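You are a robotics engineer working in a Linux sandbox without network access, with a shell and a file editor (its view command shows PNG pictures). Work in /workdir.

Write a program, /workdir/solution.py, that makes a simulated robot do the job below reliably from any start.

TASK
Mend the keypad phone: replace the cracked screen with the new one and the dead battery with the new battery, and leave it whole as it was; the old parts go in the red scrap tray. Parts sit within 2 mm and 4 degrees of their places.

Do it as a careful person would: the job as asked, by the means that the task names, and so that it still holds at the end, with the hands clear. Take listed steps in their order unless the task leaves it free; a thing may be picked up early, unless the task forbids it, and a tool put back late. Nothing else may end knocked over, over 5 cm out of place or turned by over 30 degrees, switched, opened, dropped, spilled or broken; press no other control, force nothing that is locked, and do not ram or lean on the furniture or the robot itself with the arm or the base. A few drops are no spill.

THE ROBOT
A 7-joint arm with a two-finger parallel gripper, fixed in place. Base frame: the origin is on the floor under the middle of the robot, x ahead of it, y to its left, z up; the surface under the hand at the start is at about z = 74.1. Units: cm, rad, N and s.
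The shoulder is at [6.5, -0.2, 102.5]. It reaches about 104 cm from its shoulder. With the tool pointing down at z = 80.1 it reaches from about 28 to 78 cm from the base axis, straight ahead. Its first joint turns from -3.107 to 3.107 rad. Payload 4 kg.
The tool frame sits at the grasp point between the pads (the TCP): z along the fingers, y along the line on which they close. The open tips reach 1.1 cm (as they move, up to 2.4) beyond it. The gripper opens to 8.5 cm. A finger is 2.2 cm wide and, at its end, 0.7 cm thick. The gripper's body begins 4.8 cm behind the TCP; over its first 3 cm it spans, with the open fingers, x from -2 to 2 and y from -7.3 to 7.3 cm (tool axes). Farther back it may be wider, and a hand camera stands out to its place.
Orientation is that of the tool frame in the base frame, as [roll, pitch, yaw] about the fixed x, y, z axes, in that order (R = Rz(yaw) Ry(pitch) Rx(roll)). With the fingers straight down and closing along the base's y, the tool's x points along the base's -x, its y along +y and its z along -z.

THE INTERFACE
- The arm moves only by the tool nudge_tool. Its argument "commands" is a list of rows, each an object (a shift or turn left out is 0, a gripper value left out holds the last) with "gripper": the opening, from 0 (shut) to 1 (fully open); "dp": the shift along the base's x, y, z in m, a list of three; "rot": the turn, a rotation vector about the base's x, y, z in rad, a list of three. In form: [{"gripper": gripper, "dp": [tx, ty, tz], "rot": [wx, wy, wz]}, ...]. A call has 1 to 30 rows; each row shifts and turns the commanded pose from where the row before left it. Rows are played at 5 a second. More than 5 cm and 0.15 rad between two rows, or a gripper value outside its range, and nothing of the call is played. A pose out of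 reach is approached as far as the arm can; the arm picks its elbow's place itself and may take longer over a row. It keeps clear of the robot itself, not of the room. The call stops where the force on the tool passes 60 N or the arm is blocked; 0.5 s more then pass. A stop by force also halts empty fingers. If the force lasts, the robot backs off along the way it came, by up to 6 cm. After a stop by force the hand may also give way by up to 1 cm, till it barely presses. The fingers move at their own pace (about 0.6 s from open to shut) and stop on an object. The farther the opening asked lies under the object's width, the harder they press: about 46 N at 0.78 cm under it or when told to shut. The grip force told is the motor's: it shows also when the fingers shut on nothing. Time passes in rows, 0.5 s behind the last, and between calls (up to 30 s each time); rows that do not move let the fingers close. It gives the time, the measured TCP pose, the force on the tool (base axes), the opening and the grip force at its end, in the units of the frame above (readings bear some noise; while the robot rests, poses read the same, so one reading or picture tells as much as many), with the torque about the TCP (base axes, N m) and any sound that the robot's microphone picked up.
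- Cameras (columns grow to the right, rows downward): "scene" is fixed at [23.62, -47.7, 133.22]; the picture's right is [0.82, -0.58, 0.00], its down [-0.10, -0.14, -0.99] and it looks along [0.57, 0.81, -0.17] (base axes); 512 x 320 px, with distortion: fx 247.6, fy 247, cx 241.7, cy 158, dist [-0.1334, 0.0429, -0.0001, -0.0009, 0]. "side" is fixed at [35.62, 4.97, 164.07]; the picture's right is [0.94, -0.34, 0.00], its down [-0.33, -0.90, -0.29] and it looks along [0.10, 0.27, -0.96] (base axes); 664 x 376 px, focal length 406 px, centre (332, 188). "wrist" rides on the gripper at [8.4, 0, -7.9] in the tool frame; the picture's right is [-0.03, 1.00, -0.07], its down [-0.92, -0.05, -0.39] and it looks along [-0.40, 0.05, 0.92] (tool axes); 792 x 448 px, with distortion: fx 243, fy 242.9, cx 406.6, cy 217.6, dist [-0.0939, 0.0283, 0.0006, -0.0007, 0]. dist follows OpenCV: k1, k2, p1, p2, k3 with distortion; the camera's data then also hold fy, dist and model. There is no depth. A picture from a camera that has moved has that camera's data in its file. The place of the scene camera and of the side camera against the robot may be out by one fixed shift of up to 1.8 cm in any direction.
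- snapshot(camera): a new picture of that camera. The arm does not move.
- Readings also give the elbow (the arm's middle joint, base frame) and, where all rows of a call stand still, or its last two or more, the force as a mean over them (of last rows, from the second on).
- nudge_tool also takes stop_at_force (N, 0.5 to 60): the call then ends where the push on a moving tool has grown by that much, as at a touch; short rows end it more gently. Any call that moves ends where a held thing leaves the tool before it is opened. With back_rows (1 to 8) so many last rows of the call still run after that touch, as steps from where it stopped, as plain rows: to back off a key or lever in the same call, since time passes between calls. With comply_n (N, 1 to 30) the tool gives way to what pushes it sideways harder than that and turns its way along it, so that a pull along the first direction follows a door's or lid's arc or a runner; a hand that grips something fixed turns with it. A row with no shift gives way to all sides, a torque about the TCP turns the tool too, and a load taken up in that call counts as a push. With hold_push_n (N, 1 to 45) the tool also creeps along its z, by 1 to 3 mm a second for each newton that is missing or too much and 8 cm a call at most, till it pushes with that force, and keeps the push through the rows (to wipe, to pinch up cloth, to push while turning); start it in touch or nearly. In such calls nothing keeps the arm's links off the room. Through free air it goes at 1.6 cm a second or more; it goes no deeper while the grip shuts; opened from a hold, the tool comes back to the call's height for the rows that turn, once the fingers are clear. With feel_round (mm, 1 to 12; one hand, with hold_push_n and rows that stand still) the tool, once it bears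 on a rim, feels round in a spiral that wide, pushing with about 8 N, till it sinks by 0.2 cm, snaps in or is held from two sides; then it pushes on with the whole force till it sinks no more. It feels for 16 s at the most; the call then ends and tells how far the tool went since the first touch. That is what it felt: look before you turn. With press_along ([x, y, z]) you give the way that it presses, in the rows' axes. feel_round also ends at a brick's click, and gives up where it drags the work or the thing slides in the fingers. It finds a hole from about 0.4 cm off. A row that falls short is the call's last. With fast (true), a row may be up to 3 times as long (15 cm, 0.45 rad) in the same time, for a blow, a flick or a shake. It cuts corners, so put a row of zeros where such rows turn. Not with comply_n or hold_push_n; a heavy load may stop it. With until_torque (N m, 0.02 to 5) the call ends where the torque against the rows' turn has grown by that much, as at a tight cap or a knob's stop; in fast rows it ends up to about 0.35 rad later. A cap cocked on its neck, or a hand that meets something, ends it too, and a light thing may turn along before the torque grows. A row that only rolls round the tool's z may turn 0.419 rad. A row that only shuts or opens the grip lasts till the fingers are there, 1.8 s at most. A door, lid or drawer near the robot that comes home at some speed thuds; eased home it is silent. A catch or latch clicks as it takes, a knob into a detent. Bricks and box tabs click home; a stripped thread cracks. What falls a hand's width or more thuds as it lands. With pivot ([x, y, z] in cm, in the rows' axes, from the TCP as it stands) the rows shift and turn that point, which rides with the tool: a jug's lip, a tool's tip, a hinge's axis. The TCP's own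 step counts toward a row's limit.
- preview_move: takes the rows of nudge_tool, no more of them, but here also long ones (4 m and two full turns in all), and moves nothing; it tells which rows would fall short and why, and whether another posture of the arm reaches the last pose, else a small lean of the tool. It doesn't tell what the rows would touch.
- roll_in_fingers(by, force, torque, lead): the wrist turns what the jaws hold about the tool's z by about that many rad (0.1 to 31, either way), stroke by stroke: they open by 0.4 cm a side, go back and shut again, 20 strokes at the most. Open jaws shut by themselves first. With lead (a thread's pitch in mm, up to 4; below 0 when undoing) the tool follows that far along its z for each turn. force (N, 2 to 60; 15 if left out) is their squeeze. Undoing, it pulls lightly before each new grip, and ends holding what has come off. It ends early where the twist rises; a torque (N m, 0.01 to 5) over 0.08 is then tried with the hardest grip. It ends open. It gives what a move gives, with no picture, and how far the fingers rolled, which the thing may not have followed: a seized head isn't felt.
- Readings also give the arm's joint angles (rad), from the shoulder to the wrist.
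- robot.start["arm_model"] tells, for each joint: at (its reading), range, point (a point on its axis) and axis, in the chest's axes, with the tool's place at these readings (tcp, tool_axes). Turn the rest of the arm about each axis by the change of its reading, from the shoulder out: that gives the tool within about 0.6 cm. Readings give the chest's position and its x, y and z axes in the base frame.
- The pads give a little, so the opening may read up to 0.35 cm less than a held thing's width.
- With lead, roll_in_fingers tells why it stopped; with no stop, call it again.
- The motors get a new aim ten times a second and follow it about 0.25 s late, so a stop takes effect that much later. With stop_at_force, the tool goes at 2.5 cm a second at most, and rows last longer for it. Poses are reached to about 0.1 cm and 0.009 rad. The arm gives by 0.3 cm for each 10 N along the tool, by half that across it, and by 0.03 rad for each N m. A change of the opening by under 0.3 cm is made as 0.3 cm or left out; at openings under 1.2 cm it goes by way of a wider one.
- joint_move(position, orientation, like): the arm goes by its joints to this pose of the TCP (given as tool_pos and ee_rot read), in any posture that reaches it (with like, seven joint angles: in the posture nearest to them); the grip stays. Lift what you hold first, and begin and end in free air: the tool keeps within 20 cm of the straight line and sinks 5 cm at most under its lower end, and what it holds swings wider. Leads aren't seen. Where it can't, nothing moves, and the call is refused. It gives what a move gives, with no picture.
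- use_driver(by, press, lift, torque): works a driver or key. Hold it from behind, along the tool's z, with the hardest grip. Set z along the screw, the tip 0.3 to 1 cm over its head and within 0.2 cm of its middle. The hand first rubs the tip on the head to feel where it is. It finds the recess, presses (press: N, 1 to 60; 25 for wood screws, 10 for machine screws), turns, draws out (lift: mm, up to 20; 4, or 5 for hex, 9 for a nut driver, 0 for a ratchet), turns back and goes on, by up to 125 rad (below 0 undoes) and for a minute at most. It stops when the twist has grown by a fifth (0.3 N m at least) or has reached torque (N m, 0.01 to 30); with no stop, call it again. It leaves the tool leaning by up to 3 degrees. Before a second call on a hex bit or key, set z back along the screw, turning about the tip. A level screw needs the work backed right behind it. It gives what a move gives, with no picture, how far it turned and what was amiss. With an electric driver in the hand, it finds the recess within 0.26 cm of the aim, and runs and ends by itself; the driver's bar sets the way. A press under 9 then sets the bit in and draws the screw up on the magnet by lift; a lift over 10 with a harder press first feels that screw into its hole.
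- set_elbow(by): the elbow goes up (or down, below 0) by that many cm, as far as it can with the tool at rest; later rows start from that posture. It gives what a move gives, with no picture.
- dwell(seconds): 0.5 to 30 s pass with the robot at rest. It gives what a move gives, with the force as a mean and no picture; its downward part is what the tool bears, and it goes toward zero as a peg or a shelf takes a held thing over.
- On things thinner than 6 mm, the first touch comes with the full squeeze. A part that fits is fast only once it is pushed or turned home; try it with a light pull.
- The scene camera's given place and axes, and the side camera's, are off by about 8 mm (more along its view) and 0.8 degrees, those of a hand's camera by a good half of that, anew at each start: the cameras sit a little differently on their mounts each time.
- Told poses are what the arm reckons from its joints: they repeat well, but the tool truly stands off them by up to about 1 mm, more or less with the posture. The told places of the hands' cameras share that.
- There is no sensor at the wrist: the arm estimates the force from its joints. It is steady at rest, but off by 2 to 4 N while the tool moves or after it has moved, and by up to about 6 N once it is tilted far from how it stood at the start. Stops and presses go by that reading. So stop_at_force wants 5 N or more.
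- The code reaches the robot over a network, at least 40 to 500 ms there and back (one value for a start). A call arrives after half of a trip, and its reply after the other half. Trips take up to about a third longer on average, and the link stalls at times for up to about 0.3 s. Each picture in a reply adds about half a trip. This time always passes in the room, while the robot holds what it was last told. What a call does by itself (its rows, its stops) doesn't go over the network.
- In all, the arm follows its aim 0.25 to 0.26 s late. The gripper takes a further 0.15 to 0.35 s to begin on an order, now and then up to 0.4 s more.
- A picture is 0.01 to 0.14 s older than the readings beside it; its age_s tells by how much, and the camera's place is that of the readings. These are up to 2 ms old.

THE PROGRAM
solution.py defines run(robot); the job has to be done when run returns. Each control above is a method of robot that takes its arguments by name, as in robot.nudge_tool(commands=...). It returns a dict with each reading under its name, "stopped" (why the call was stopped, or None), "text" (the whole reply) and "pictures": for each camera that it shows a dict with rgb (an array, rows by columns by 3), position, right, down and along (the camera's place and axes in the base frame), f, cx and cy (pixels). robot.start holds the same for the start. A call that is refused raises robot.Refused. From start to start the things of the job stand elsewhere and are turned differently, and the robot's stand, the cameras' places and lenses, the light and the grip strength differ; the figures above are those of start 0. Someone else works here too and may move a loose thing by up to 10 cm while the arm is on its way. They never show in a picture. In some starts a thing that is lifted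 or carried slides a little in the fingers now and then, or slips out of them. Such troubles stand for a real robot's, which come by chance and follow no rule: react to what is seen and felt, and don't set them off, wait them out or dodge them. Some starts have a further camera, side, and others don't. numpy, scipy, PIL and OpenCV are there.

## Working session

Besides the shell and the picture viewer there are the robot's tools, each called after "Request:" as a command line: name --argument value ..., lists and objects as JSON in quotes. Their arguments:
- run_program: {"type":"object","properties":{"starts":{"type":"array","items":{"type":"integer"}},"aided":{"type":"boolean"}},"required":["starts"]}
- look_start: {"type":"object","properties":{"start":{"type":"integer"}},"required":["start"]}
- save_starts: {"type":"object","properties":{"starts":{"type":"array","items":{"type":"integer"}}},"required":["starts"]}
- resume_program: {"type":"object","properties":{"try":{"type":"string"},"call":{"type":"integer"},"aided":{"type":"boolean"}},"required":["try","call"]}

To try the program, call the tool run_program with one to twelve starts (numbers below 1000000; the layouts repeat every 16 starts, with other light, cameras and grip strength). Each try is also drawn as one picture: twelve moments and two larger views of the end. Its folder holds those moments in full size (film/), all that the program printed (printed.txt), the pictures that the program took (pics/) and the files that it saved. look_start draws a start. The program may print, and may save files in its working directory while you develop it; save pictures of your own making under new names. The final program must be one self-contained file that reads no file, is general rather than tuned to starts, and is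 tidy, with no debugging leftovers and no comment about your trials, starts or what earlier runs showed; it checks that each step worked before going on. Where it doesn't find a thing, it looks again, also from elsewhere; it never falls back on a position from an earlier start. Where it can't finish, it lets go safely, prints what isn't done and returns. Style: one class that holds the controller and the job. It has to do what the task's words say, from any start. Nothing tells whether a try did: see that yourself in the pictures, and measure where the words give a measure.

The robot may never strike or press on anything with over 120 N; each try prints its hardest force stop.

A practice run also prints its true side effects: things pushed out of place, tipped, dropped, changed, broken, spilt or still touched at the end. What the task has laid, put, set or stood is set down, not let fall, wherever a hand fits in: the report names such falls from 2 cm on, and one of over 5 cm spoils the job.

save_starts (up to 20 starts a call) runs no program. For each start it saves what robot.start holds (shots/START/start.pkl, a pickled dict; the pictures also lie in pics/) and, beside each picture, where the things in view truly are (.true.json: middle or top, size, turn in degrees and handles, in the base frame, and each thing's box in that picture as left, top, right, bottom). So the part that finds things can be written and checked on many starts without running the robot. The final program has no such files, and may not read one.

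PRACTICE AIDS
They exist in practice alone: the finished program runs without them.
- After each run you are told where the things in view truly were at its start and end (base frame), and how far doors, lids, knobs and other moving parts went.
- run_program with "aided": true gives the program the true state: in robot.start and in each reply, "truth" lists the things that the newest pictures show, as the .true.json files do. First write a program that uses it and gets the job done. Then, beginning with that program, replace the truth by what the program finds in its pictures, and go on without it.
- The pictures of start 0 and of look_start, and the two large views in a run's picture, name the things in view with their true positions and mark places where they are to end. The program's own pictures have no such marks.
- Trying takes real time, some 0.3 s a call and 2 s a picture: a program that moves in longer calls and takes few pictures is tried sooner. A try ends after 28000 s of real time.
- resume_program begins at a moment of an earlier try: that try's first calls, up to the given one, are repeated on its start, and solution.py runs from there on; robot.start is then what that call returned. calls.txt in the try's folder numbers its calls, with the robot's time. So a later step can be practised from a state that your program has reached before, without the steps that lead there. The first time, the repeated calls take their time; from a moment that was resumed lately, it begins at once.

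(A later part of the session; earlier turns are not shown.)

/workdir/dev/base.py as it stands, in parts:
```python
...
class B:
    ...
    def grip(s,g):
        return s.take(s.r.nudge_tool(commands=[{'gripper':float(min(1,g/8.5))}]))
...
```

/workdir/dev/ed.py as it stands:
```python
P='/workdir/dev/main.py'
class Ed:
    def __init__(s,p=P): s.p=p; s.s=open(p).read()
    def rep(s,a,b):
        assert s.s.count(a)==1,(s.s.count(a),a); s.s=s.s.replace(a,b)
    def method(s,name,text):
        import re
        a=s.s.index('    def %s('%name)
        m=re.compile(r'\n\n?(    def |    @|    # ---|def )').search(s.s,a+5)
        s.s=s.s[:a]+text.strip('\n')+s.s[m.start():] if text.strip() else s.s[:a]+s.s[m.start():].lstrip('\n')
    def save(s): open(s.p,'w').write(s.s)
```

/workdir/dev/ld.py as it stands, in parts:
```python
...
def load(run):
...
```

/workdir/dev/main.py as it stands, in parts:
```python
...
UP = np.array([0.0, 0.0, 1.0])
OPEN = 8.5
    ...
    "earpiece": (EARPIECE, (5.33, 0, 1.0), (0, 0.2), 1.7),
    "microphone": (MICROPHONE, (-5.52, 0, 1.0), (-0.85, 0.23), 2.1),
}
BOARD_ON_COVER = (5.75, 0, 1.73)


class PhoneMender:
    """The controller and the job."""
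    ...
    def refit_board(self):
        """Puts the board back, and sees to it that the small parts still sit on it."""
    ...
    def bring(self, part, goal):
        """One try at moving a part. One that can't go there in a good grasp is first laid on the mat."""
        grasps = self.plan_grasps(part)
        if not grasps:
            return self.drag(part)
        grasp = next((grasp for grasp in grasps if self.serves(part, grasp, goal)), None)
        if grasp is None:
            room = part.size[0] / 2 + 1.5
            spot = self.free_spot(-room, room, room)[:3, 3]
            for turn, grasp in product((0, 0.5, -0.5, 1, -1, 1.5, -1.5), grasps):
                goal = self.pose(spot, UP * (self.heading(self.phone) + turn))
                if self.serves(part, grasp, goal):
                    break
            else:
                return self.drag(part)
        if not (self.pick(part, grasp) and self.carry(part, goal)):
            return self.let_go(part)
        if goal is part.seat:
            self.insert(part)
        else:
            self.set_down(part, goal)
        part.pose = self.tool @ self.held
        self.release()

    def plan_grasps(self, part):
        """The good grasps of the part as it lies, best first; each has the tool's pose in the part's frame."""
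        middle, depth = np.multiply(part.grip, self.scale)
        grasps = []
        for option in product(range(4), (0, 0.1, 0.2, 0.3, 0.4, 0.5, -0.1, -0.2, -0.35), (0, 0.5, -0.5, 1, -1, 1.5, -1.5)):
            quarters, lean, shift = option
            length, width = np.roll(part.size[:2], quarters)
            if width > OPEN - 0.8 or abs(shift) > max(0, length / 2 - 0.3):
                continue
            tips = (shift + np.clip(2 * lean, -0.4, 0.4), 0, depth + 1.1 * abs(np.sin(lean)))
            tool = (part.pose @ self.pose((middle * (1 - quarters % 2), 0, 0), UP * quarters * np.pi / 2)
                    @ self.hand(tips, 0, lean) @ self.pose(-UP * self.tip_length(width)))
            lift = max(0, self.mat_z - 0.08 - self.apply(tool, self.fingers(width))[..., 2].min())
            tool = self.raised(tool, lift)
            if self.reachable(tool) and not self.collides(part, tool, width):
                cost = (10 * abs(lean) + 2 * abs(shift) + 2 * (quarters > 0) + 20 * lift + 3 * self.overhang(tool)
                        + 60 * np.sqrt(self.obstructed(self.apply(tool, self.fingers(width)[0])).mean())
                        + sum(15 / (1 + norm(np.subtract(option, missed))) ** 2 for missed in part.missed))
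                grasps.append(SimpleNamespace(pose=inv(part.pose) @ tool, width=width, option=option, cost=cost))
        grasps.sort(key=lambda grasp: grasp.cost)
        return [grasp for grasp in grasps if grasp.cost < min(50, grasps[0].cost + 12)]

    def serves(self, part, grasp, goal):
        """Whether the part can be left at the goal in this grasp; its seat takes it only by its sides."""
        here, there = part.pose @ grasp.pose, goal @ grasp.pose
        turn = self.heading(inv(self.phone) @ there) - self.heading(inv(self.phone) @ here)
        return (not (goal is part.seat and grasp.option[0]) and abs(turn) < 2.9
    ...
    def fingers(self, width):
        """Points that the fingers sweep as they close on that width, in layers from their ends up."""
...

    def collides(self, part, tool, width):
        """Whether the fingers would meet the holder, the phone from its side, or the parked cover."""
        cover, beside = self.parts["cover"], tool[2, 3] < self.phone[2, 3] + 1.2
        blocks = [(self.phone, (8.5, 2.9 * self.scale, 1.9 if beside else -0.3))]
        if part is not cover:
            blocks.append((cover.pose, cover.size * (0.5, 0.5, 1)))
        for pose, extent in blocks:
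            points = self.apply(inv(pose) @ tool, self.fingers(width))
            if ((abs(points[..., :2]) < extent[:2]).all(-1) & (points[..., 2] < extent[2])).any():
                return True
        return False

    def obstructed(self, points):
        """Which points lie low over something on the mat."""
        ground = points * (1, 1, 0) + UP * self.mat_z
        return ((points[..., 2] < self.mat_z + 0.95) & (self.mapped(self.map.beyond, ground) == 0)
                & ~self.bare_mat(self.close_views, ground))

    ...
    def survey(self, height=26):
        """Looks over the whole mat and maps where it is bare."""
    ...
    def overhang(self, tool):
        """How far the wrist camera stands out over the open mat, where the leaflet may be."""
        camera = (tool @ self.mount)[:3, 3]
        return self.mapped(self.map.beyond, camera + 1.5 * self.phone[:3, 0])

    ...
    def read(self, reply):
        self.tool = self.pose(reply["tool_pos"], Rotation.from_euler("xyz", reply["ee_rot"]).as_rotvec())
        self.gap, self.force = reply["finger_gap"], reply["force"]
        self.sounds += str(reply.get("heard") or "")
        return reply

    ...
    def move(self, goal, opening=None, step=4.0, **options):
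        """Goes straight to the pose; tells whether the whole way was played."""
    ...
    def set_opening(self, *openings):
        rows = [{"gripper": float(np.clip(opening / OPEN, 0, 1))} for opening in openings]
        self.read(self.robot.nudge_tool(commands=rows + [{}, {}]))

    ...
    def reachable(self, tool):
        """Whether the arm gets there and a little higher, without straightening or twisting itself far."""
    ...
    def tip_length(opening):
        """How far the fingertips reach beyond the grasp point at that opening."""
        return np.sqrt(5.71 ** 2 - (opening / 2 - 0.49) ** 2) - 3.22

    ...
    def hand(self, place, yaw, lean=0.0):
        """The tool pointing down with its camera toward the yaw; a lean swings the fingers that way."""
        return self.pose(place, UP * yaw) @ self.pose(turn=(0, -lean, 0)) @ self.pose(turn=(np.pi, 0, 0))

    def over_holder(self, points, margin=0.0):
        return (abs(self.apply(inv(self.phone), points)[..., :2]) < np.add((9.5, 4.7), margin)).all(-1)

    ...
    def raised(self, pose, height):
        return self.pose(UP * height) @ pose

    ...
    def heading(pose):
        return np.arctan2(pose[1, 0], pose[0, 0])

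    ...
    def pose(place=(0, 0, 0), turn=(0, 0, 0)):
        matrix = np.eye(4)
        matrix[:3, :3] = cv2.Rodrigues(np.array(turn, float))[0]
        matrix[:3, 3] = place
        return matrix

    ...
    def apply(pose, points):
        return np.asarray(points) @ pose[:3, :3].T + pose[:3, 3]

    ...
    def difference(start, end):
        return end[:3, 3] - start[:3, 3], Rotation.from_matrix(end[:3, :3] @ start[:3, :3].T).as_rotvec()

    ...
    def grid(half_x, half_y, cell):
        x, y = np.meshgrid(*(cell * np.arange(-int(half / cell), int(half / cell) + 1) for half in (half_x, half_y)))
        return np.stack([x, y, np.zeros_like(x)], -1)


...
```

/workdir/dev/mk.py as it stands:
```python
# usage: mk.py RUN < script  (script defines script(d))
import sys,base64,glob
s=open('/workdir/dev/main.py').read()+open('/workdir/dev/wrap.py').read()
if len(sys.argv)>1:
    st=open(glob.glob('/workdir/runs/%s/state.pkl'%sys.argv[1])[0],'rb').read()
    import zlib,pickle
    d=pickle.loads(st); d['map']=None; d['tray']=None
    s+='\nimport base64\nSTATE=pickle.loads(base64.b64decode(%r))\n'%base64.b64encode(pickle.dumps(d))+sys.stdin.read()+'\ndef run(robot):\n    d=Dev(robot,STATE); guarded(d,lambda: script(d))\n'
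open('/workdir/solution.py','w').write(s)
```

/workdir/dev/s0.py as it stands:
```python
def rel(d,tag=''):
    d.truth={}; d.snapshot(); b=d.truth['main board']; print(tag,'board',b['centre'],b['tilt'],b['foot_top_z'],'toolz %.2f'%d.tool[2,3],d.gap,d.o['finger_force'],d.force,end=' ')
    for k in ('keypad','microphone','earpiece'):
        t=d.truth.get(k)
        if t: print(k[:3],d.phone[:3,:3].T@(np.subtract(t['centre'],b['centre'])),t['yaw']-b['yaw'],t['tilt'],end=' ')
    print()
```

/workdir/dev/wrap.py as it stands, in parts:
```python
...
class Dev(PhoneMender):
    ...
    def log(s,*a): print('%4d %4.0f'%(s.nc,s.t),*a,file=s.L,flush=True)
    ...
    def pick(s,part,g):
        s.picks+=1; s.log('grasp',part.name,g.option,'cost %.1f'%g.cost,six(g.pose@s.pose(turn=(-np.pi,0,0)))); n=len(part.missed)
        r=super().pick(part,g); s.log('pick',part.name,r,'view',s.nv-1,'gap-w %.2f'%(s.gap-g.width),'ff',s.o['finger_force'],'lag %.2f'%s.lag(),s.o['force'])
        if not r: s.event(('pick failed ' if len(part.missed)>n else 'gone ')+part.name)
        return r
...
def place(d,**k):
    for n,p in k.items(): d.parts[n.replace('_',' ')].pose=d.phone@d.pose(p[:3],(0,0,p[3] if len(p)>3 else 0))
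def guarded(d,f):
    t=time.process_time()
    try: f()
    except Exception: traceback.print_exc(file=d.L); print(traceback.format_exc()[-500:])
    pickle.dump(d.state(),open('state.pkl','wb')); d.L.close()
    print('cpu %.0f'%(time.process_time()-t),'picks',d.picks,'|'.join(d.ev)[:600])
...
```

View /workdir/tmp/a.png

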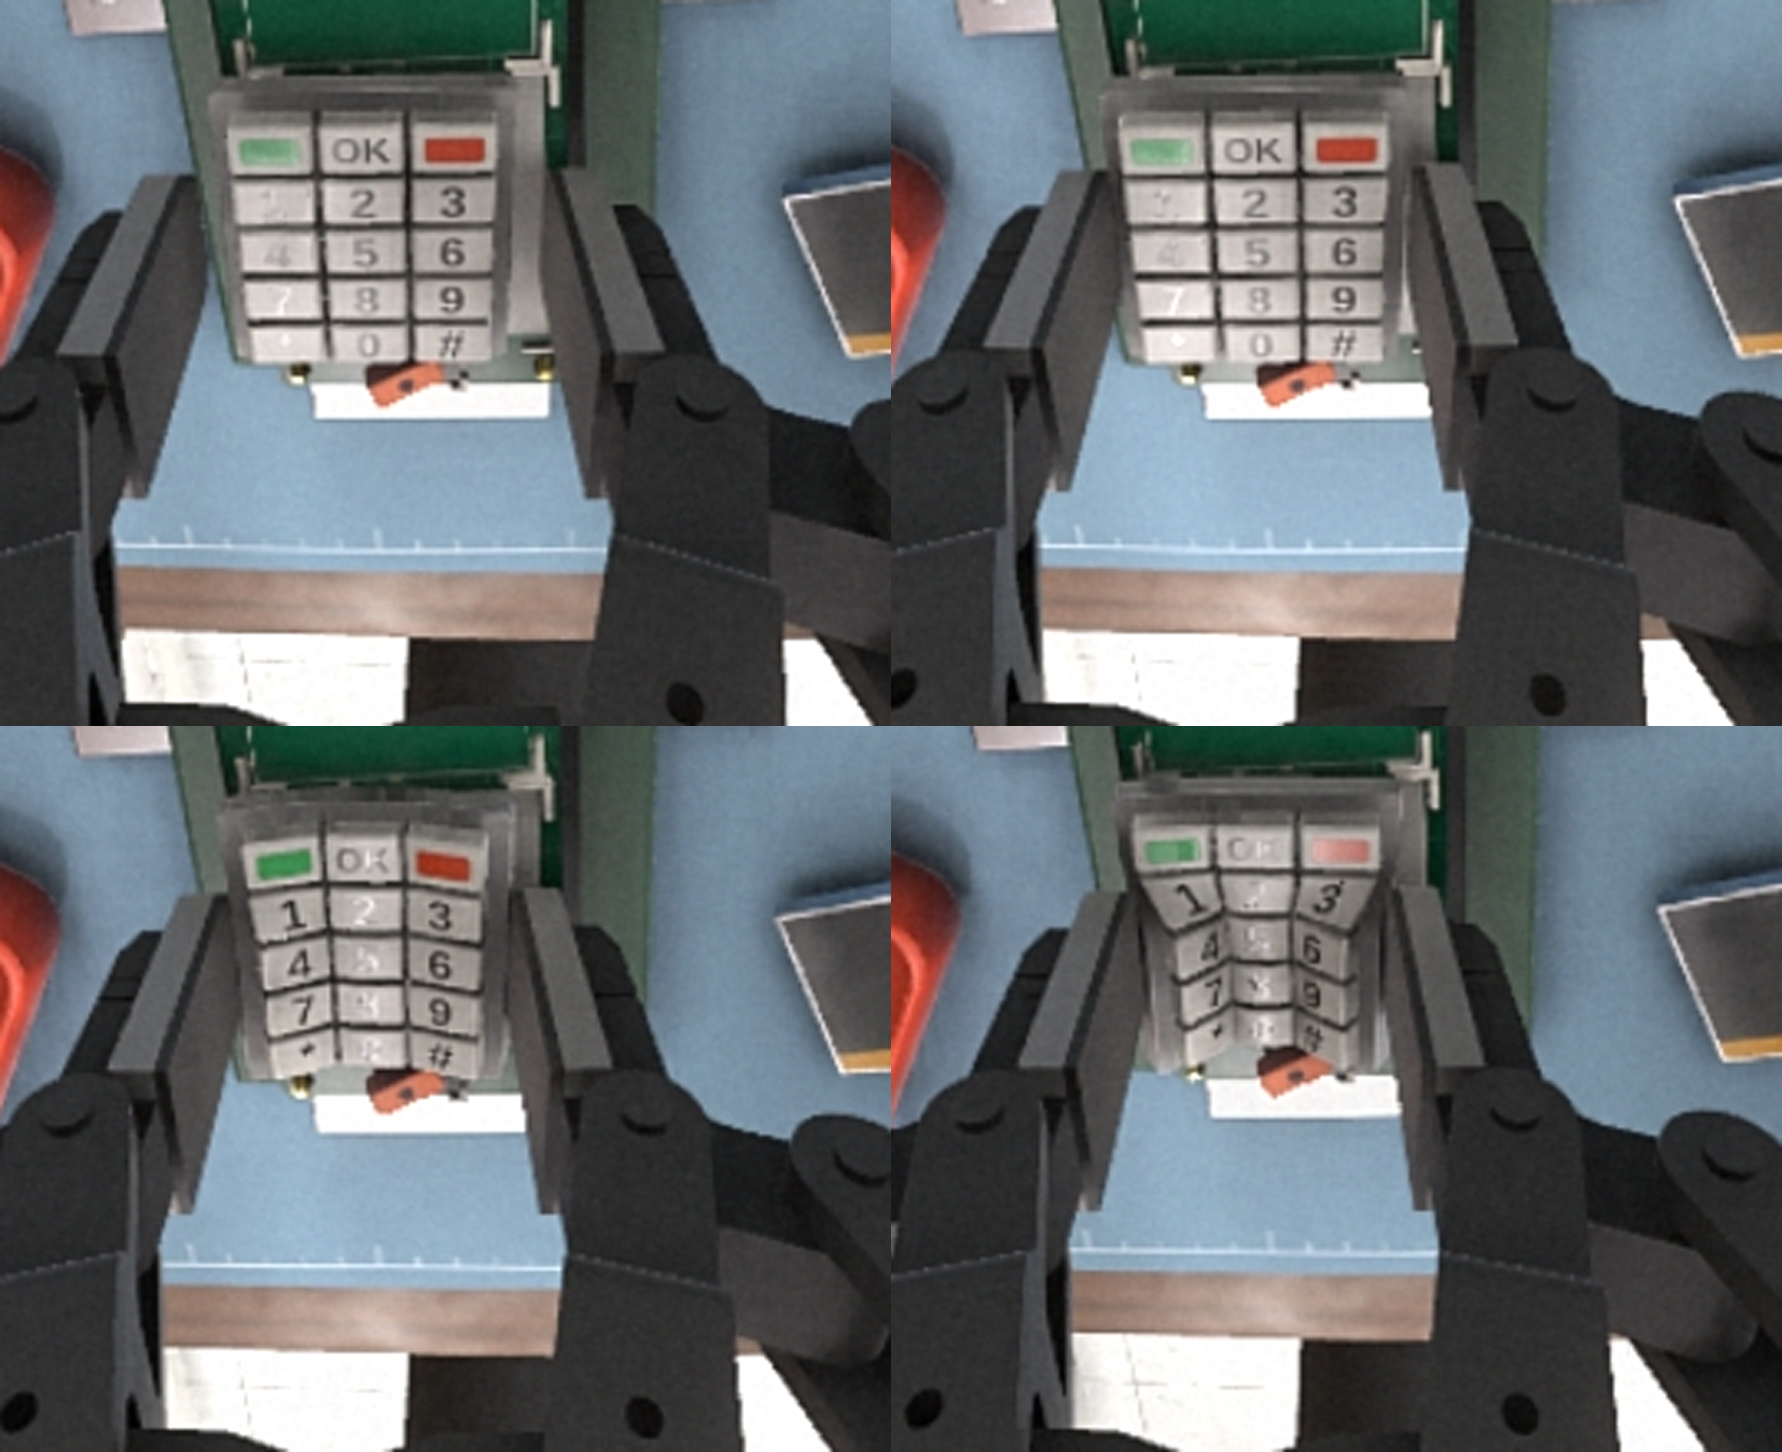

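```bash
cd /workdir/dev; python - <<'E'
from ed import Ed
e=Ed()
e.rep('''            # Closing in steps spares the part a jolt.
            self.set_opening(*grasp.width + np.array((0.4, 0.05, -0.3, -0.8)))
''','''            # Closing in steps spares the part a jolt; the rubber keypad buckles in a firm grip.
            self.set_opening(*np.add(grasp.width, (0.2, -0.2) if part.name == "keypad" else (0.4, 0.05, -0.3, -0.8)))
''')
e.method('read','''    def read(self, reply):
        self.tool = self.pose(reply["tool_pos"], Rotation.from_euler("xyz", reply["ee_rot"]).as_rotvec())
        self.gap, self.force, self.report = reply["finger_gap"], reply["force"], reply["text"]
        self.sounds += str(reply.get("heard") or "")

    def play(self, rows, **options):
        """Plays the rows; tells whether they ran to their end."""
        for first in range(0, len(rows), 30):
            reply = self.robot.nudge_tool(commands=rows[first:first + 30], **options)
            self.read(reply)
            if reply["stopped"] or "out of reach" in self.report:
                self.aim = self.tool.copy()
                return False
        return True
''')
e.method('move','''    def move(self, goal, opening=None, step=4.0, **options):
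        """Goes straight to the pose; tells whether it got there."""
        shift, turn = self.difference(self.aim, goal)
        count = int(max(norm(shift) / step, norm(turn) / 0.13)) + 1
        rows = [{"dp": (shift / count / 100).tolist(), "rot": (turn / count).tolist()} for _ in range(count)]
        if opening is not None:
            rows[0]["gripper"] = float(np.clip(opening / OPEN, 0, 1))
        self.aim = goal.copy()
        if self.play(rows, **options):
            return True
        # Empty fingers that come off what they pressed on are also reported as losing it.
        return self.held is None and "left the tool" in self.report and self.move(goal, opening, step, **options)
''')
e.method('set_opening','''    def set_opening(self, *openings):
        self.play([{"gripper": float(np.clip(opening / OPEN, 0, 1))} for opening in openings] + [{}, {}])
''')
e.save()
E
python -c "
import pickle;print(pickle.load(open('/workdir/shots/0/start.pkl','rb')).keys())"
cat > s1.py <<'E'
def script(d):
    place(d,cover=(2,-25.04,-3.42)); d.survey(); d.refit_board()
E
cat s1.py | python mk.py 016_start65
```

```text
dict_keys(['stopped', 'text', 'time_s', 'tool_pos', 'ee_rot', 'force', 'wrist_torque', 'finger_gap', 'finger_force', 'joint angles', 'elbow', 'chest position', 'chest axes', 'pictures', 'arm_model'])
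```

Request:
resume_program --try "020_start65" --call 386 --aided true

```text
start 65: the program ran to its end; ended at 937 s after 258 calls; force stops 0; side effects: none; picture: runs/022_start65/film.png
truly, at the start (base frame, cm): new battery middle [61.7, 34.1, 75.1], turned -27.0 degrees; new screen middle [55.0, 37.4, 75.0], turned -25.0 degrees; keypad middle [51.6, 47.4, 79.0], turned -49.0 degrees; front cover middle [53.6, 49.2, 78.4], turned -49.0 degrees; cracked screen middle [55.3, 50.6, 78.8], turned -49.0 degrees; scrap tray top [38.7, 58.0, 74.5], turned -78.0 degrees; spares rest middle [59.1, 30.5, 74.7], turned -52.0 degrees
truly, at the end (base frame, cm): new battery middle [53.0, 48.7, 77.9], turned -48.0 degrees; new screen middle [55.0, 37.4, 75.0], turned -25.0 degrees; main board middle [53.7, 49.2, 78.6], turned -49.0 degrees; keypad middle [51.6, 47.5, 79.0], turned -48.0 degrees; earpiece middle [57.6, 52.7, 78.8], turned -49.0 degrees; microphone middle [49.5, 45.7, 78.9], turned -31.0 degrees; front cover middle [71.7, 31.7, 75.0], turned -49.0 degrees; cracked screen middle [39.4, 55.3, 74.8], turned 12.0 degrees; dead battery middle [38.2, 60.8, 74.9], turned 12.0 degrees; scrap tray top [38.7, 58.0, 74.5], turned -79.0 degrees; red scrap tray middle [38.7, 58.0, 75.4], turned -79.0 degrees; spares rest middle [59.1, 30.5, 74.7], turned -52.0 degrees; parts rest middle [51.7, 71.3, 74.6], turned -24.0 degrees; leaflet middle [76.1, 70.5, 86.7], turned -55.0 degrees
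l(self.parts[name], 0.14)
    ~~~~~~~~~~~~^^^^^^^^^^^^^^^^^^^^^^^^
  File "solution.py", line 122, in install
    self.transfer(part, lambda: part.seat, lambda pose: (self.misfit(part, pose, part.seat) / tolerance).max())
    ~~~~~~~~~~~~~^^^^^^^^^^^^^^^^^^^^^^^^^^^^^^^^^^^^^^^^^^^^^^^^^^^^^^^^^^^^^^^^^^^^^^^^^^^^^^^^^^^^^^^^^^^^^^
  File "solution.py", line 162, in transfer
    raise RuntimeError(f"the {part.name} doesn't get to its place")
RuntimeError: the microphone doesn't get to its place

cpu 22 picks 8 pick failed microphone|pick failed microphone|pick failed microphone|pick failed microphone|pick failed microphone|pick failed microphone|pick failed microphone
```

```bash
cd /workdir/runs; cut -c1-200 022_start65/log.txt
```

```text
  21  590 inspect board True views [4, 5, 6] first 0.79 best 0.79 seat [-0.055  0.002 -0.034  0.     0.    -0.   ] h 4.22 moved [-0.06  0.   -0.03] true [ 0.04  0.01 -0.24] 0
  21  590 inspect keypad True views [4, 5, 6] first 0.28 best 0.87 seat [ 0.114  0.573  0.05   0.055 -0.013 -0.064] h 4.47 moved [0.11 0.57 0.05] true [-0.03 -0.04 -0.36] 3
  21  590 grasp keypad (0, 0, 0) cost 0.0 [ 0.   -0.    2.36  0.    0.    0.  ]
  34  616 pick keypad True view 7 gap-w -0.17 ff 11.9 lag 0.43 [-1.3, -0.9, 6.7]
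  34  616 carry keypad to [-2.75  0.    1.    0.    0.   -0.  ]
  38  620 held keypad view 8 first 0.50 [ 0.05 -0.02  0.   -0.   -0.03 -0.  ] best 0.53 [-0.24  0.17 -0.52 -0.    0.11 -0.  ]
  42  628   peck [ 0.05  0.05  0.14 -0.    0.   -0.  ] [-1.6, -0.2, 6.2]
  42  628 insert keypad
  55  643 inspect keypad True views [9, 10, 11] first 0.94 best 0.94 seat [ 0.038  0.01  -0.049  0.     0.    -0.01 ] h 4.37 moved [ 0.05 -0.04 -0.18] true [-0.02  0.   -0.35] 0
  55  643 inspect microphone True views [9, 10, 11] first 0.38 best 0.94 seat [0.028 0.303 0.031 0.    0.    0.347] h 4.45 moved [0.03 0.3  0.03] true [ 0.07 -0.04 -0.16] 12
  55  643 grasp microphone (0, 0, 0) cost 0.0 [-0.85  0.    2.72  0.   -0.    0.  ]
  63  665 pick microphone False view 12 gap-w -0.92 ff 10.6 lag 0.25 [-0.9, -0.4, 4.6]
  63  665 EVENT pick failed microphone
  77  683 inspect microphone True views [13, 14, 15] first 0.93 best 0.93 seat [ 0.032  0.082 -0.003  0.     0.     0.379] h 4.41 moved [-0.07 -0.3  -0.03] true [ 0.02 -0.01 -0.19] 10
  77  683 grasp microphone (0, 0.4, 0) cost 11.7 [-1.42  0.    2.95  0.   -0.4  -0.  ]
  85  696 pick microphone False view 16 gap-w -0.84 ff 0.4 lag 0.06 [1.1, -0.5, 0.8]
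  85  696 EVENT pick failed microphone
  99  713 inspect microphone True views [17, 18, 19] first 0.94 best 0.94 seat [0.028 0.066 0.024 0.    0.    0.369] h 4.44 moved [-0.01 -0.07  0.03] true [ 0.02 -0.02 -0.17] 10
 111  730 grasp microphone (3, 0, 0) cost 3.9 [ 0.    0.    2.72 -0.   -0.   -1.57]
 122  746 pick microphone False view 24 gap-w 0.76 ff 0.1 lag 0.59 [-0.3, -0.2, 8.8]
 122  746 EVENT pick failed microphone
 133  759 inspect microphone True views [25, 26, 27] first 0.91 best 0.91 seat [0.07  0.086 0.063 0.    0.    0.373] h 4.48 moved [0.05 0.   0.04] true [ 0.04  0.02 -0.13] 10
 133  759 grasp microphone (0, -0.2, 0) cost 19.2 [-0.75  0.    2.89  0.    0.2  -0.  ]
 146  778 stopped in row 5: the held thing left the tool; the commanded pose is now the measured one [-1.8, 0.3, 1.6] [-6.19  0.1   4.19] [0.995, 1.141, 0.517, 0.75, -0.389, 1.506, 0.44] 0.28
 146  778 pick microphone False view 28 gap-w -0.92 ff 0.1 lag 0.00 [-1.8, 0.3, 1.6]
 146  778 EVENT pick failed microphone
 160  796 inspect microphone True views [29, 30, 31] first 0.44 best 0.94 seat [0.088 0.041 0.028 0.    0.    0.356] h 4.44 moved [-0.   -0.31 -0.03] true [ 0.09 -0.   -0.16] 10
 172  817 grasp microphone (1, 0, 0) cost 14.6 [-0.    0.    2.72  0.    0.    1.57]
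 183  834 pick microphone False view 36 gap-w 0.80 ff 0.1 lag 0.57 [-0.1, -0.1, 8.9]
 183  834 EVENT pick failed microphone
 194  849 inspect microphone True views [37, 38, 39] first 0.94 best 0.94 seat [0.093 0.03  0.051 0.    0.    0.34 ] h 4.47 moved [ 0.   -0.01  0.02] true [ 0.1  -0.01 -0.14] 10
 206  866 grasp microphone (3, 0.5, 0) cost 18.0 [ 0.    0.79  2.94 -0.39 -0.39 -1.54]
 213  877 pick microphone False view 44 gap-w 0.76 ff 0.0 lag 0.50 [-4.2, 1.0, 8.2]
 213  877 EVENT pick failed microphone
 224  890 inspect microphone True views [45, 46, 47] first 0.95 best 0.95 seat [0.086 0.014 0.039 0.    0.    0.329] h 4.46 moved [-0.01 -0.01 -0.01] true [ 0.   -0.02 -0.15] 10
 236  906 grasp microphone (3, -0.35, 0) cost 22.5 [ 0.   -0.45  2.94  0.27  0.27 -1.55]
 247  922 pick microphone False view 52 gap-w 0.80 ff 0.1 lag 0.54 [0.8, -0.7, 10.1]
 247  922 EVENT pick failed microphone
 258  936 inspect microphone True views [53, 54, 55] first 0.93 best 0.93 seat [0.089 0.118 0.064 0.    0.    0.389] h 4.48 moved [0.04 0.1  0.03] true [ 0.04 -0.04 -0.13] 10
Traceback (most recent call last):
  File "solution.py", line 1055, in guarded
    try: f()
         ~^^
  File "solution.py", line 1068, in <lambda>
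    d=Dev(robot,STATE); guarded(d,lambda: script(d))
                                          ~~~~~~^^^
  File "solution.py", line 1065, in script
    place(d,cover=(2,-25.04,-3.42)); d.survey(); d.refit_board()
                                                 ~~~~~~~~~~~~~^^
  File "solution.py", line 132, in refit_board
    self.install(self.parts[name], 0.14)
    ~~~~~~~~~~~~^^^^^^^^^^^^^^^^^^^^^^^^
  File "solution.py", line 122, in install
    self.transfer(part, lambda: part.seat, lambda pose: (self.misfit(part, pose, part.seat) / tolerance).max())
    ~~~~~~~~~~~~~^^^^^^^^^^^^^^^^^^^^^^^^^^^^^^^^^^^^^^^^^^^^^^^^^^^^^^^^^^^^^^^^^^^^^^^^^^^^^^^^^^^^^^^^^^^^^^
  File "solution.py", line 162, in transfer
    raise RuntimeError(f"the {part.name} doesn't get to its place")
RuntimeError: the microphone doesn't get to its place
```

```bash
cd /workdir/dev; python - <<'E'
from ed import Ed
e=Ed()
e.method('plan_grasps','''    def plan_grasps(self, part):
        """The good grasps of the part as it lies, best first; each has the tool's pose in the part's frame."""
        middle, depth = np.multiply(part.grip, self.scale)
        turns = [0, np.pi / 2, -np.pi / 2, np.pi]
        if part.name == "microphone" and self.over_holder(part.pose[:3, 3]):
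            # Beside the keypad there is room only for fingers that close across the phone.
            turns = [0, self.heading(inv(part.pose) @ self.phone)]
        grasps = []
        for option in product(turns, LEANS, SHIFTS):
            turn, lean, shift = option
            frame = self.pose((middle * abs(np.cos(turn)), 0, 0), UP * turn)
            length, width, _ = abs(frame[:3, :3]) @ part.size
            if width > OPEN - 0.8 or abs(shift) > max(1, length / 2 - 0.3):
                continue
            tips = (shift + np.clip(2 * lean, -0.4, 0.4), 0, depth + 1.1 * abs(np.sin(lean)))
            tool = part.pose @ frame @ self.hand(tips, 0, lean) @ self.pose(-UP * self.tip_length(width))
            lift = max(0, self.mat_z - 0.08 - self.apply(tool, self.fingers(width))[..., 2].min())
            tool = self.raised(tool, lift)
            if self.reachable(tool) and not self.collides(part, tool, width):
                cost = (10 * abs(lean) + 2 * abs(shift) + 2 * (turn != 0) + 20 * lift + 3 * self.overhang(tool)
                        + 60 * np.sqrt(self.obstructed(self.apply(tool, self.fingers(width)[0])).mean())
                        + sum(15 / (1 + norm(np.subtract(option, missed))) ** 2 for missed in part.missed))
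                grasps.append(SimpleNamespace(pose=inv(part.pose) @ tool, width=width, option=option, cost=cost))
        grasps.sort(key=lambda grasp: grasp.cost)
        return [grasp for grasp in grasps if grasp.cost < min(50, grasps[0].cost + 12)]
''')
e.rep('''BOARD_ON_COVER = (5.75, 0, 1.73)
''','''BOARD_ON_COVER = (5.75, 0, 1.73)
LEANS = (0, 0.1, 0.2, 0.3, 0.4, 0.5, -0.1, -0.2, -0.35)
SHIFTS = (0, 0.4, -0.4, 0.8, -0.8, 1, -1, 1.5, -1.5)
''')
e.rep('(-5.52, 0, 1.0), (-0.85, 0.23), 2.1)','(-5.52, 0, 1.0), (0, 0.2), 2.1)')
e.method('collides','''    def collides(self, part, tool, width):
        """Whether the fingers would meet the holder, the phone from its side, or a neighbour of the part."""
        beside = tool[2, 3] < self.phone[2, 3] + 1.2
        blocks = [(self.phone, (8.5, 2.9 * self.scale, 1.9 if beside else -0.3))]
        for name in {"cover": (), "microphone": ("cover", "keypad")}.get(part.name, ("cover",)):
            blocks.append((self.parts[name].pose, self.parts[name].size * (0.5, 0.5, 1)))
        for pose, extent in blocks:
            points = self.apply(inv(pose) @ tool, self.fingers(width))
            if ((abs(points[..., :2]) < extent[:2]).all(-1) & (points[..., 2] < extent[2])).any():
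                return True
        return False
''')
e.save()
e=Ed('/workdir/dev/wrap.py')
e.rep("s.log('grasp',part.name,g.option,","s.log('grasp',part.name,np.array(g.option),")
e.rep("print(traceback.format_exc()[-500:])","print(traceback.format_exc()[-150:])")
e.rep("traceback.print_exc(file=d.L)","print(traceback.format_exc()[-600:],file=d.L)")
e.save()
E
cat > s1.py <<'E'
def script(d):
    place(d,cover=(2,-25.04,-3.42)); d.survey(); d.refit_board()
E
cat s1.py | python mk.py 016_start65
```

```text
(no output)
```

Request:
resume_program --try "022_start65" --call 441 --aided true

```text
start 65: the program ran to its end; ended at 927 s after 207 calls; force stops 0; side effects: none; picture: runs/023_start65/film.png
truly, at the start (base frame, cm): new battery middle [61.7, 34.1, 75.1], turned -27.0 degrees; new screen middle [55.0, 37.4, 75.0], turned -25.0 degrees; keypad middle [51.6, 47.4, 79.0], turned -49.0 degrees; front cover middle [53.6, 49.2, 78.4], turned -49.0 degrees; cracked screen middle [55.3, 50.6, 78.8], turned -49.0 degrees; scrap tray top [38.7, 58.0, 74.5], turned -78.0 degrees; spares rest middle [59.1, 30.5, 74.7], turned -52.0 degrees
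truly, at the end (base frame, cm): new screen middle [55.0, 37.4, 75.0], turned -25.0 degrees; main board middle [53.7, 49.2, 78.6], turned -49.0 degrees; keypad middle [51.7, 47.5, 79.0], turned -49.0 degrees; earpiece middle [57.6, 52.7, 78.8], turned -49.0 degrees; microphone middle [49.6, 45.7, 78.9], turned -31.0 degrees; front cover middle [71.7, 31.7, 75.0], turned -49.0 degrees; cracked screen middle [39.4, 55.3, 74.8], turned 12.0 degrees; dead battery middle [38.2, 60.8, 74.9], turned 12.0 degrees; scrap tray top [38.7, 58.0, 74.5], turned -79.0 degrees; red scrap tray middle [38.7, 58.0, 75.4], turned -79.0 degrees; spares rest middle [59.1, 30.5, 74.7], turned -52.0 degrees; parts rest middle [51.7, 71.3, 74.6], turned -24.0 degrees; leaflet middle [76.1, 70.5, 86.7], turned -55.0 degrees
.py", line 164, in transfer
    raise RuntimeError(f"the {part.name} doesn't get to its place")
RuntimeError: the microphone doesn't get to its place

cpu 15 picks 7 pick failed microphone|pick failed microphone|pick failed microphone|pick failed microphone|pick failed microphone|pick failed microphone|pick failed microphone
```

```bash
cd /workdir/runs; cut -c1-200 023_start65/log.txt
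```

```text
  21  670 inspect board True views [4, 5, 6] first 0.84 best 0.84 seat [ 0.036  0.052 -0.054  0.     0.    -0.001] h 4.20 moved [ 0.04  0.05 -0.05] true [-0.03  0.01 -0.26] 0
  21  670 inspect keypad True views [4, 5, 6] first 0.87 best 0.87 seat [ 0.051  0.006 -0.047  0.     0.    -0.012] h 4.37 moved [ 0.05  0.01 -0.05] true [-0.01  0.01 -0.35] 0
  30  681 inspect microphone True views [7, 8, 9] first 0.44 best 0.94 seat [0.027 0.293 0.047 0.    0.    0.332] h 4.46 moved [0.03 0.29 0.05] true [ 0.07 -0.05 -0.14] 12
  30  681 grasp microphone [ 0.   0.1 -0.4] cost 1.8 [-0.45  0.    2.79  0.   -0.1  -0.  ]
  42  702 pick microphone False view 10 gap-w 0.80 ff 0.4 lag 0.40 [-2.0, -3.9, 8.3]
  42  702 EVENT pick failed microphone
  53  715 inspect microphone True views [11, 12, 13] first 0.94 best 0.94 seat [0.028 0.288 0.072 0.    0.    0.339] h 4.49 moved [-0.   -0.01  0.02] true [ 0.08 -0.05 -0.12] 12
  53  715 grasp microphone [0.  0.2 0.4] cost 7.4 [ 0.31  0.    2.86 -0.   -0.2  -0.  ]
  65  730 pick microphone False view 14 gap-w 0.84 ff 0.3 lag 0.41 [-1.9, -3.1, 6.0]
  65  730 EVENT pick failed microphone
  76  743 inspect microphone True views [15, 16, 17] first 0.95 best 0.95 seat [0.018 0.276 0.038 0.    0.    0.329] h 4.45 moved [-0.01 -0.01 -0.03] true [ 0.08 -0.07 -0.15] 12
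  76  743 grasp microphone [ 0.   0.1 -1. ] cost 11.5 [-1.05  0.    2.79  0.   -0.1   0.  ]
  84  761 pick microphone False view 18 gap-w -1.08 ff 11.2 lag 0.20 [-0.2, 0.6, 4.2]
  84  761 EVENT pick failed microphone
  98  777 inspect microphone True views [19, 20, 21] first 0.35 best 0.95 seat [0.073 0.094 0.013 0.    0.    0.327] h 4.43 moved [-0.01 -0.35 -0.02] true [ 0.04 -0.07 -0.18] 10
  98  777 grasp microphone [ 0.  -0.2 -1. ] cost 20.7 [-0.91  0.    2.86  0.    0.2  -0.  ]
 109  800 pick microphone False view 22 gap-w -0.88 ff 0.1 lag -0.01 [0.0, 1.2, 0.5]
 109  800 EVENT pick failed microphone
 123  816 inspect microphone True views [23, 24, 25] first 0.94 best 0.94 seat [0.125 0.051 0.016 0.    0.    0.341] h 4.43 moved [ 0.04 -0.09  0.  ] true [ 0.01 -0.07 -0.18] 10
 123  816 grasp microphone [0.  0.2 0. ] cost 24.4 [-0.09  0.    2.86  0.   -0.2   0.  ]
 135  833 pick microphone False view 26 gap-w 0.84 ff 0.3 lag 0.37 [-1.4, -3.5, 6.3]
 135  833 EVENT pick failed microphone
 146  846 inspect microphone True views [27, 28, 29] first 0.94 best 0.94 seat [ 0.12   0.057 -0.034  0.     0.     0.317] h 4.38 moved [-0.    0.01 -0.05] true [-0.   -0.07 -0.23] 10
 146  846 grasp microphone [ 0.   0.4 -1. ] cost 32.4 [-1.57 -0.    2.92  0.   -0.4   0.  ]
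 159  865 pick microphone False view 30 gap-w -0.72 ff 0.0 lag -0.01 [-0.6, 0.3, 2.2]
 159  865 EVENT pick failed microphone
 173  882 inspect microphone True views [31, 32, 33] first 0.94 best 0.94 seat [0.122 0.042 0.001 0.    0.    0.307] h 4.42 moved [-0.   -0.02  0.03] true [ 0.01 -0.08 -0.19] 10
 185  898 grasp microphone [-0.31  0.4   0.8 ] cost 26.5 [ 0.22 -0.07  2.92 -0.06 -0.4  -0.3 ]
 196  913 pick microphone False view 38 gap-w 0.76 ff 0.1 lag 0.34 [-3.5, -4.5, 7.5]
 196  913 EVENT pick failed microphone
 207  926 inspect microphone True views [39, 40, 41] first 0.94 best 0.94 seat [0.129 0.068 0.022 0.    0.    0.344] h 4.44 moved [0.02 0.02 0.02] true [-0.   -0.05 -0.17] 10
                      ~~~~~~~~~~~~~^^
  File "solution.py", line 134, in refit_board
    self.install(self.parts[name], 0.14)
    ~~~~~~~~~~~~^^^^^^^^^^^^^^^^^^^^^^^^
  File "solution.py", line 124, in install
    self.transfer(part, lambda: part.seat, lambda pose: (self.misfit(part, pose, part.seat) / tolerance).max())
    ~~~~~~~~~~~~~^^^^^^^^^^^^^^^^^^^^^^^^^^^^^^^^^^^^^^^^^^^^^^^^^^^^^^^^^^^^^^^^^^^^^^^^^^^^^^^^^^^^^^^^^^^^^^
  File "solution.py", line 164, in transfer
    raise RuntimeError(f"the {part.name} doesn't get to its place")
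RuntimeError: the microphone doesn't get to its place
```

```bash
cd /workdir/dev; python - <<'E'
from ed import Ed
e=Ed()
e.rep('''            blocks.append((self.parts[name].pose, self.parts[name].size * (0.5, 0.5, 1)))
''','''            other = self.parts[name]
            blocks.append((other.pose, (*other.size[:2] / 2, other.model.points[:, 2].max() * self.scale)))
''')
e.save()
E
cat s1.py | python mk.py 016_start65
```

```text
(no output)
```

Request:
resume_program --try "022_start65" --call 441 --aided true

```text
start 65: the program ran to its end; ended at 809 s after 114 calls; force stops 0; side effects: none; picture: runs/024_start65/film.png
truly, at the start (base frame, cm): new battery middle [61.7, 34.1, 75.1], turned -27.0 degrees; new screen middle [55.0, 37.4, 75.0], turned -25.0 degrees; keypad middle [51.6, 47.4, 79.0], turned -49.0 degrees; front cover middle [53.6, 49.2, 78.4], turned -49.0 degrees; cracked screen middle [55.3, 50.6, 78.8], turned -49.0 degrees; scrap tray top [38.7, 58.0, 74.5], turned -78.0 degrees; spares rest middle [59.1, 30.5, 74.7], turned -52.0 degrees
truly, at the end (base frame, cm): new screen middle [55.0, 37.4, 75.0], turned -25.0 degrees; main board middle [53.7, 49.2, 78.6], turned -48.0 degrees; keypad middle [51.7, 47.4, 79.0], turned -49.0 degrees; earpiece middle [57.6, 52.7, 78.8], turned -48.0 degrees; microphone middle [49.5, 45.6, 78.9], turned -36.0 degrees; front cover middle [71.7, 31.7, 75.0], turned -49.0 degrees; cracked screen middle [39.4, 55.3, 74.8], turned 12.0 degrees; dead battery middle [38.2, 60.8, 74.9], turned 12.0 degrees; scrap tray top [38.7, 58.0, 74.5], turned -79.0 degrees; red scrap tray middle [38.7, 58.0, 75.4], turned -79.0 degrees; spares rest middle [59.1, 30.5, 74.7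], turned -52.0 degrees; parts rest middle [51.7, 71.3, 74.6], turned -24.0 degrees; leaflet middle [76.1, 70.5, 86.7], turned -55.0 degrees
cpu 18 picks 3 pick failed microphone|pick failed microphone|pick failed microphone
```

```bash
cd /workdir/runs; cut -c1-200 024_start65/log.txt
```

```text
  21  670 inspect board True views [4, 5, 6] first 0.83 best 0.83 seat [ 0.04   0.059 -0.073  0.     0.    -0.001] h 4.18 moved [ 0.04  0.06 -0.07] true [-0.03  0.02 -0.28] 0
  21  670 inspect keypad True views [4, 5, 6] first 0.85 best 0.85 seat [ 0.046  0.014 -0.072  0.     0.    -0.011] h 4.35 moved [ 0.05  0.01 -0.07] true [-0.02  0.01 -0.38] 0
  30  680 inspect microphone True views [7, 8, 9] first 0.42 best 0.94 seat [ 0.023  0.3   -0.017  0.     0.     0.339] h 4.40 moved [ 0.02  0.3  -0.02] true [ 0.07 -0.05 -0.21] 12
  30  680 grasp microphone [ 0.  -0.2 -1. ] cost 4.0 [-0.91  0.    2.86  0.    0.2  -0.  ]
  42  703 pick microphone False view 10 gap-w -0.72 ff 0.3 lag 0.02 [-0.1, 0.9, 0.3]
  42  703 EVENT pick failed microphone
  56  720 inspect microphone True views [11, 12, 13] first 0.33 best 0.90 seat [0.048 0.587 0.114 0.    0.    0.063] h 4.53 moved [0.12 0.24 0.13] true [ 0.1  -0.02 -0.08] 20
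  56  720 grasp microphone [ 0.   0.4 -0.4] cost 9.2 [-0.97 -0.    2.92 -0.   -0.4   0.  ]
  69  744 pick microphone False view 14 gap-w -0.72 ff 0.1 lag -0.02 [0.9, -0.1, 0.9]
  69  744 EVENT pick failed microphone
  83  761 inspect microphone True views [15, 16, 17] first 0.32 best 0.95 seat [ 0.105  0.226 -0.     0.     0.     0.057] h 4.42 moved [ 0.03 -0.31 -0.11] true [ 0.08 -0.05 -0.19] 12
  83  761 grasp microphone [ 0.   0.3 -1. ] cost 17.5 [-1.34  0.    2.9   0.   -0.3   0.  ]
  91  780 pick microphone False view 18 gap-w -0.72 ff 0.7 lag -0.04 [-2.4, 0.2, 1.7]
  91  780 EVENT pick failed microphone
 105  797 inspect microphone True views [19, 20, 21] first 0.95 best 0.95 seat [ 0.051  0.037 -0.003  0.     0.     0.246] h 4.41 moved [-0.07 -0.27 -0.  ] true [ 0.06 -0.03 -0.19] 10
 114  808 inspect earpiece True views [22, 23, 24] first 0.86 best 0.86 seat [-0.01   0.002 -0.019  0.     0.     0.013] h 4.40 moved [-0.01  0.   -0.02] true [ 0.06 -0.05 -0.15] 0
```

```bash
cd /workdir/dev; python - <<'E'
from ed import Ed
e=Ed()
e.rep('''            if self.reachable(tool) and not self.collides(part, tool, width):
                cost = (10 * abs(lean) + 2 * abs(shift) + 2 * (turn != 0) + 20 * lift + 3 * self.overhang(tool)
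''','''            side = self.apply(inv(tool) @ part.pose @ frame, (self.grid(0.5, 0.5, 0.05)[..., [0, 2, 1]] + UP / 2) * extent)
            bite = ((abs(side[..., 0]) < 1.05) & (side[..., 2] < self.tip_length(width))).mean()
            if bite > 0 and self.reachable(tool) and not self.collides(part, tool, width):
                cost = (6 * abs(lean) + 2 * abs(shift) + 2 * (turn != 0) - 4 * np.log(bite) + 3 * self.overhang(tool)
''')
e.rep('length, width, _ = abs(frame[:3, :3]) @ part.size','length, width, _ = extent = abs(frame[:3, :3]) @ part.size')
e.rep('min(50, grasps[0].cost + 12)','min(60, grasps[0].cost + 12)')
e.save()
E
cat s1.py | python mk.py 016_start65
```

```text
(no output)
```

Request:
resume_program --try "022_start65" --call 441 --aided true

```text
start 65: the program ran to its end; ended at 749 s after 77 calls; force stops 0; side effects: none; picture: runs/025_start65/film.png
truly, at the start (base frame, cm): new battery middle [61.7, 34.1, 75.1], turned -27.0 degrees; new screen middle [55.0, 37.4, 75.0], turned -25.0 degrees; keypad middle [51.6, 47.4, 79.0], turned -49.0 degrees; front cover middle [53.6, 49.2, 78.4], turned -49.0 degrees; cracked screen middle [55.3, 50.6, 78.8], turned -49.0 degrees; scrap tray top [38.7, 58.0, 74.5], turned -78.0 degrees; spares rest middle [59.1, 30.5, 74.7], turned -52.0 degrees
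truly, at the end (base frame, cm): new screen middle [55.0, 37.4, 75.0], turned -25.0 degrees; main board middle [53.6, 49.2, 78.6], turned -49.0 degrees; keypad middle [51.6, 47.4, 79.0], turned -49.0 degrees; earpiece middle [57.5, 52.7, 78.8], turned -49.0 degrees; microphone middle [49.4, 45.7, 78.9], turned -48.0 degrees; front cover middle [71.7, 31.7, 75.0], turned -49.0 degrees; cracked screen middle [39.4, 55.3, 74.8], turned 12.0 degrees; dead battery middle [38.2, 60.8, 74.9], turned 12.0 degrees; scrap tray top [38.7, 58.0, 74.5], turned -79.0 degrees; red scrap tray middle [38.7, 58.0, 75.4], turned -79.0 degrees; spares rest middle [59.1, 30.5, 74.7], turned -52.0 degrees; parts rest middle [51.7, 71.3, 74.6], turned -24.0 degrees; leaflet middle [76.1, 70.5, 86.7], turned -55.0 degrees
cpu 7 picks 1 pick failed microphone
```

```bash
cd /workdir/runs; cut -c1-200 025_start65/log.txt
```

```text
  21  670 inspect board True views [4, 5, 6] first 0.83 best 0.83 seat [ 0.022  0.042 -0.05   0.     0.     0.   ] h 4.21 moved [ 0.02  0.04 -0.05] true [-0.03 -0.01 -0.26] 0
  21  670 inspect keypad True views [4, 5, 6] first 0.86 best 0.86 seat [ 0.04  -0.001 -0.038  0.     0.    -0.011] h 4.38 moved [ 0.04 -0.   -0.04] true [-0.01 -0.01 -0.34] 0
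  30  681 inspect microphone True views [7, 8, 9] first 0.43 best 0.95 seat [0.043 0.299 0.075 0.    0.    0.3  ] h 4.49 moved [0.04 0.3  0.08] true [ 0.08 -0.04 -0.12] 12
  42  702 grasp microphone [-0.3  0.  -0.8] cost 6.9 [-0.76  0.24  2.69  0.    0.   -0.3 ]
  54  719 pick microphone False view 14 gap-w -0.80 ff 0.0 lag 0.27 [0.0, 1.2, 4.5]
  54  719 EVENT pick failed microphone
  68  736 inspect microphone True views [15, 16, 17] first 0.93 best 0.93 seat [ 0.014  0.17  -0.011  0.     0.     0.024] h 4.41 moved [-0.08 -0.15 -0.09] true [ 0.05 -0.05 -0.2 ] 11
  77  748 inspect earpiece True views [18, 19, 20] first 0.86 best 0.86 seat [-0.091  0.071 -0.041  0.     0.    -0.   ] h 4.38 moved [-0.09  0.07 -0.04] true [ 0.06 -0.05 -0.17] 0
```

```bash
cd /workdir/dev; cat > s1.py <<'E'
def script(d):
    rel(d)
    for w in (1.55,1.15,0.8,0.45):
        d.set_opening(w); rel(d,w)
E
cat s0.py s1.py | python mk.py 016_start65
```

```text
(no output)
```

Request:
resume_program --try "025_start65" --call 494 --aided true

```text
start 65: the program ran to its end; ended at 734 s after 15 calls; force stops 0; side effects: mend mic is still touched; picture: runs/026_start65/film.png
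truly, at the start (base frame, cm): new battery middle [61.7, 34.1, 75.1], turned -27.0 degrees; new screen middle [55.0, 37.4, 75.0], turned -25.0 degrees; keypad middle [51.6, 47.4, 79.0], turned -49.0 degrees; front cover middle [53.6, 49.2, 78.4], turned -49.0 degrees; cracked screen middle [55.3, 50.6, 78.8], turned -49.0 degrees; scrap tray top [38.7, 58.0, 74.5], turned -78.0 degrees; spares rest middle [59.1, 30.5, 74.7], turned -52.0 degrees
truly, at the end (base frame, cm): new screen middle [55.0, 37.4, 75.0], turned -25.0 degrees; main board middle [53.7, 49.2, 78.5], turned -48.0 degrees; keypad middle [51.7, 47.4, 79.0], turned -48.0 degrees; earpiece middle [57.6, 52.7, 78.7], turned -48.0 degrees; microphone middle [49.5, 45.6, 78.9], turned -41.0 degrees; front cover middle [71.7, 31.7, 75.0], turned -49.0 degrees; cracked screen middle [39.4, 55.3, 74.8], turned 12.0 degrees; dead battery middle [38.2, 60.8, 74.9], turned 12.0 degrees; scrap tray top [38.7, 58.0, 74.5], turned -79.0 degrees; red scrap tray middle [38.7, 58.0, 75.4], turned -79.0 degrees; spares rest middle [59.1, 30.5, 74.7], turned -52.0 degrees; parts rest middle [51.7, 71.3, 74.6], turned -24.0 degrees; leaflet middle [76.1, 70.5, 86.7], turned -55.0 degrees
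 board [53.7, 49.2, 78.6] 0 [78.4, 78.7] toolz 81.24 2.08 0.0 [-0.2, 0.0, 0.6] key [-2.69 -0.03  0.4 ] 0.0 0 mic [-5.55  0.35  0.3 ] 17.0 12 ear [5.24 0.05 0.2 ] 0.0 0 
1.55 board [53.7, 49.2, 78.6] 0 [78.4, 78.7] toolz 81.24 1.6 0.1 [-0.3, 0.0, 0.6] key [-2.69 -0.03  0.4 ] 0.0 0 mic [-5.55  0.35  0.3 ] 17.0 12 ear [5.24 0.05 0.2 ] 0.0 0 
1.15 board [53.6, 49.2, 78.5] 0 [78.4, 78.7] toolz 81.29 1.2 0.0 [0.0, 0.7, 2.1] key [-2.62 -0.1   0.5 ] 0.0 0 mic [-5.4   0.22  0.4 ] 15.0 16 ear [ 5.32 -0.01  0.2 ] 0.0 0 
0.8 board [53.7, 49.2, 78.5] 0 [78.4, 78.7] toolz 81.38 0.8 0.0 [0.5, 0.6, 4.5] key [-2.69 -0.03  0.5 ] -1.0 0 mic [-5.53  0.07  0.3 ] 8.0 11 ear [5.24 0.05 0.2 ] 0.0 0 
0.45 board [53.7, 49.2, 78.5] 0 [78.4, 78.7] toolz 81.49 0.28 11.6 [-0.3, 0.4, 6.7] key [-2.69 -0.03  0.5 ] 0.0 0 mic [-5.53  0.07  0.4 ] 7.0 16 ear [5.24 0.05 0.2 ] 0.0 0 
cpu 0 picks 0
```

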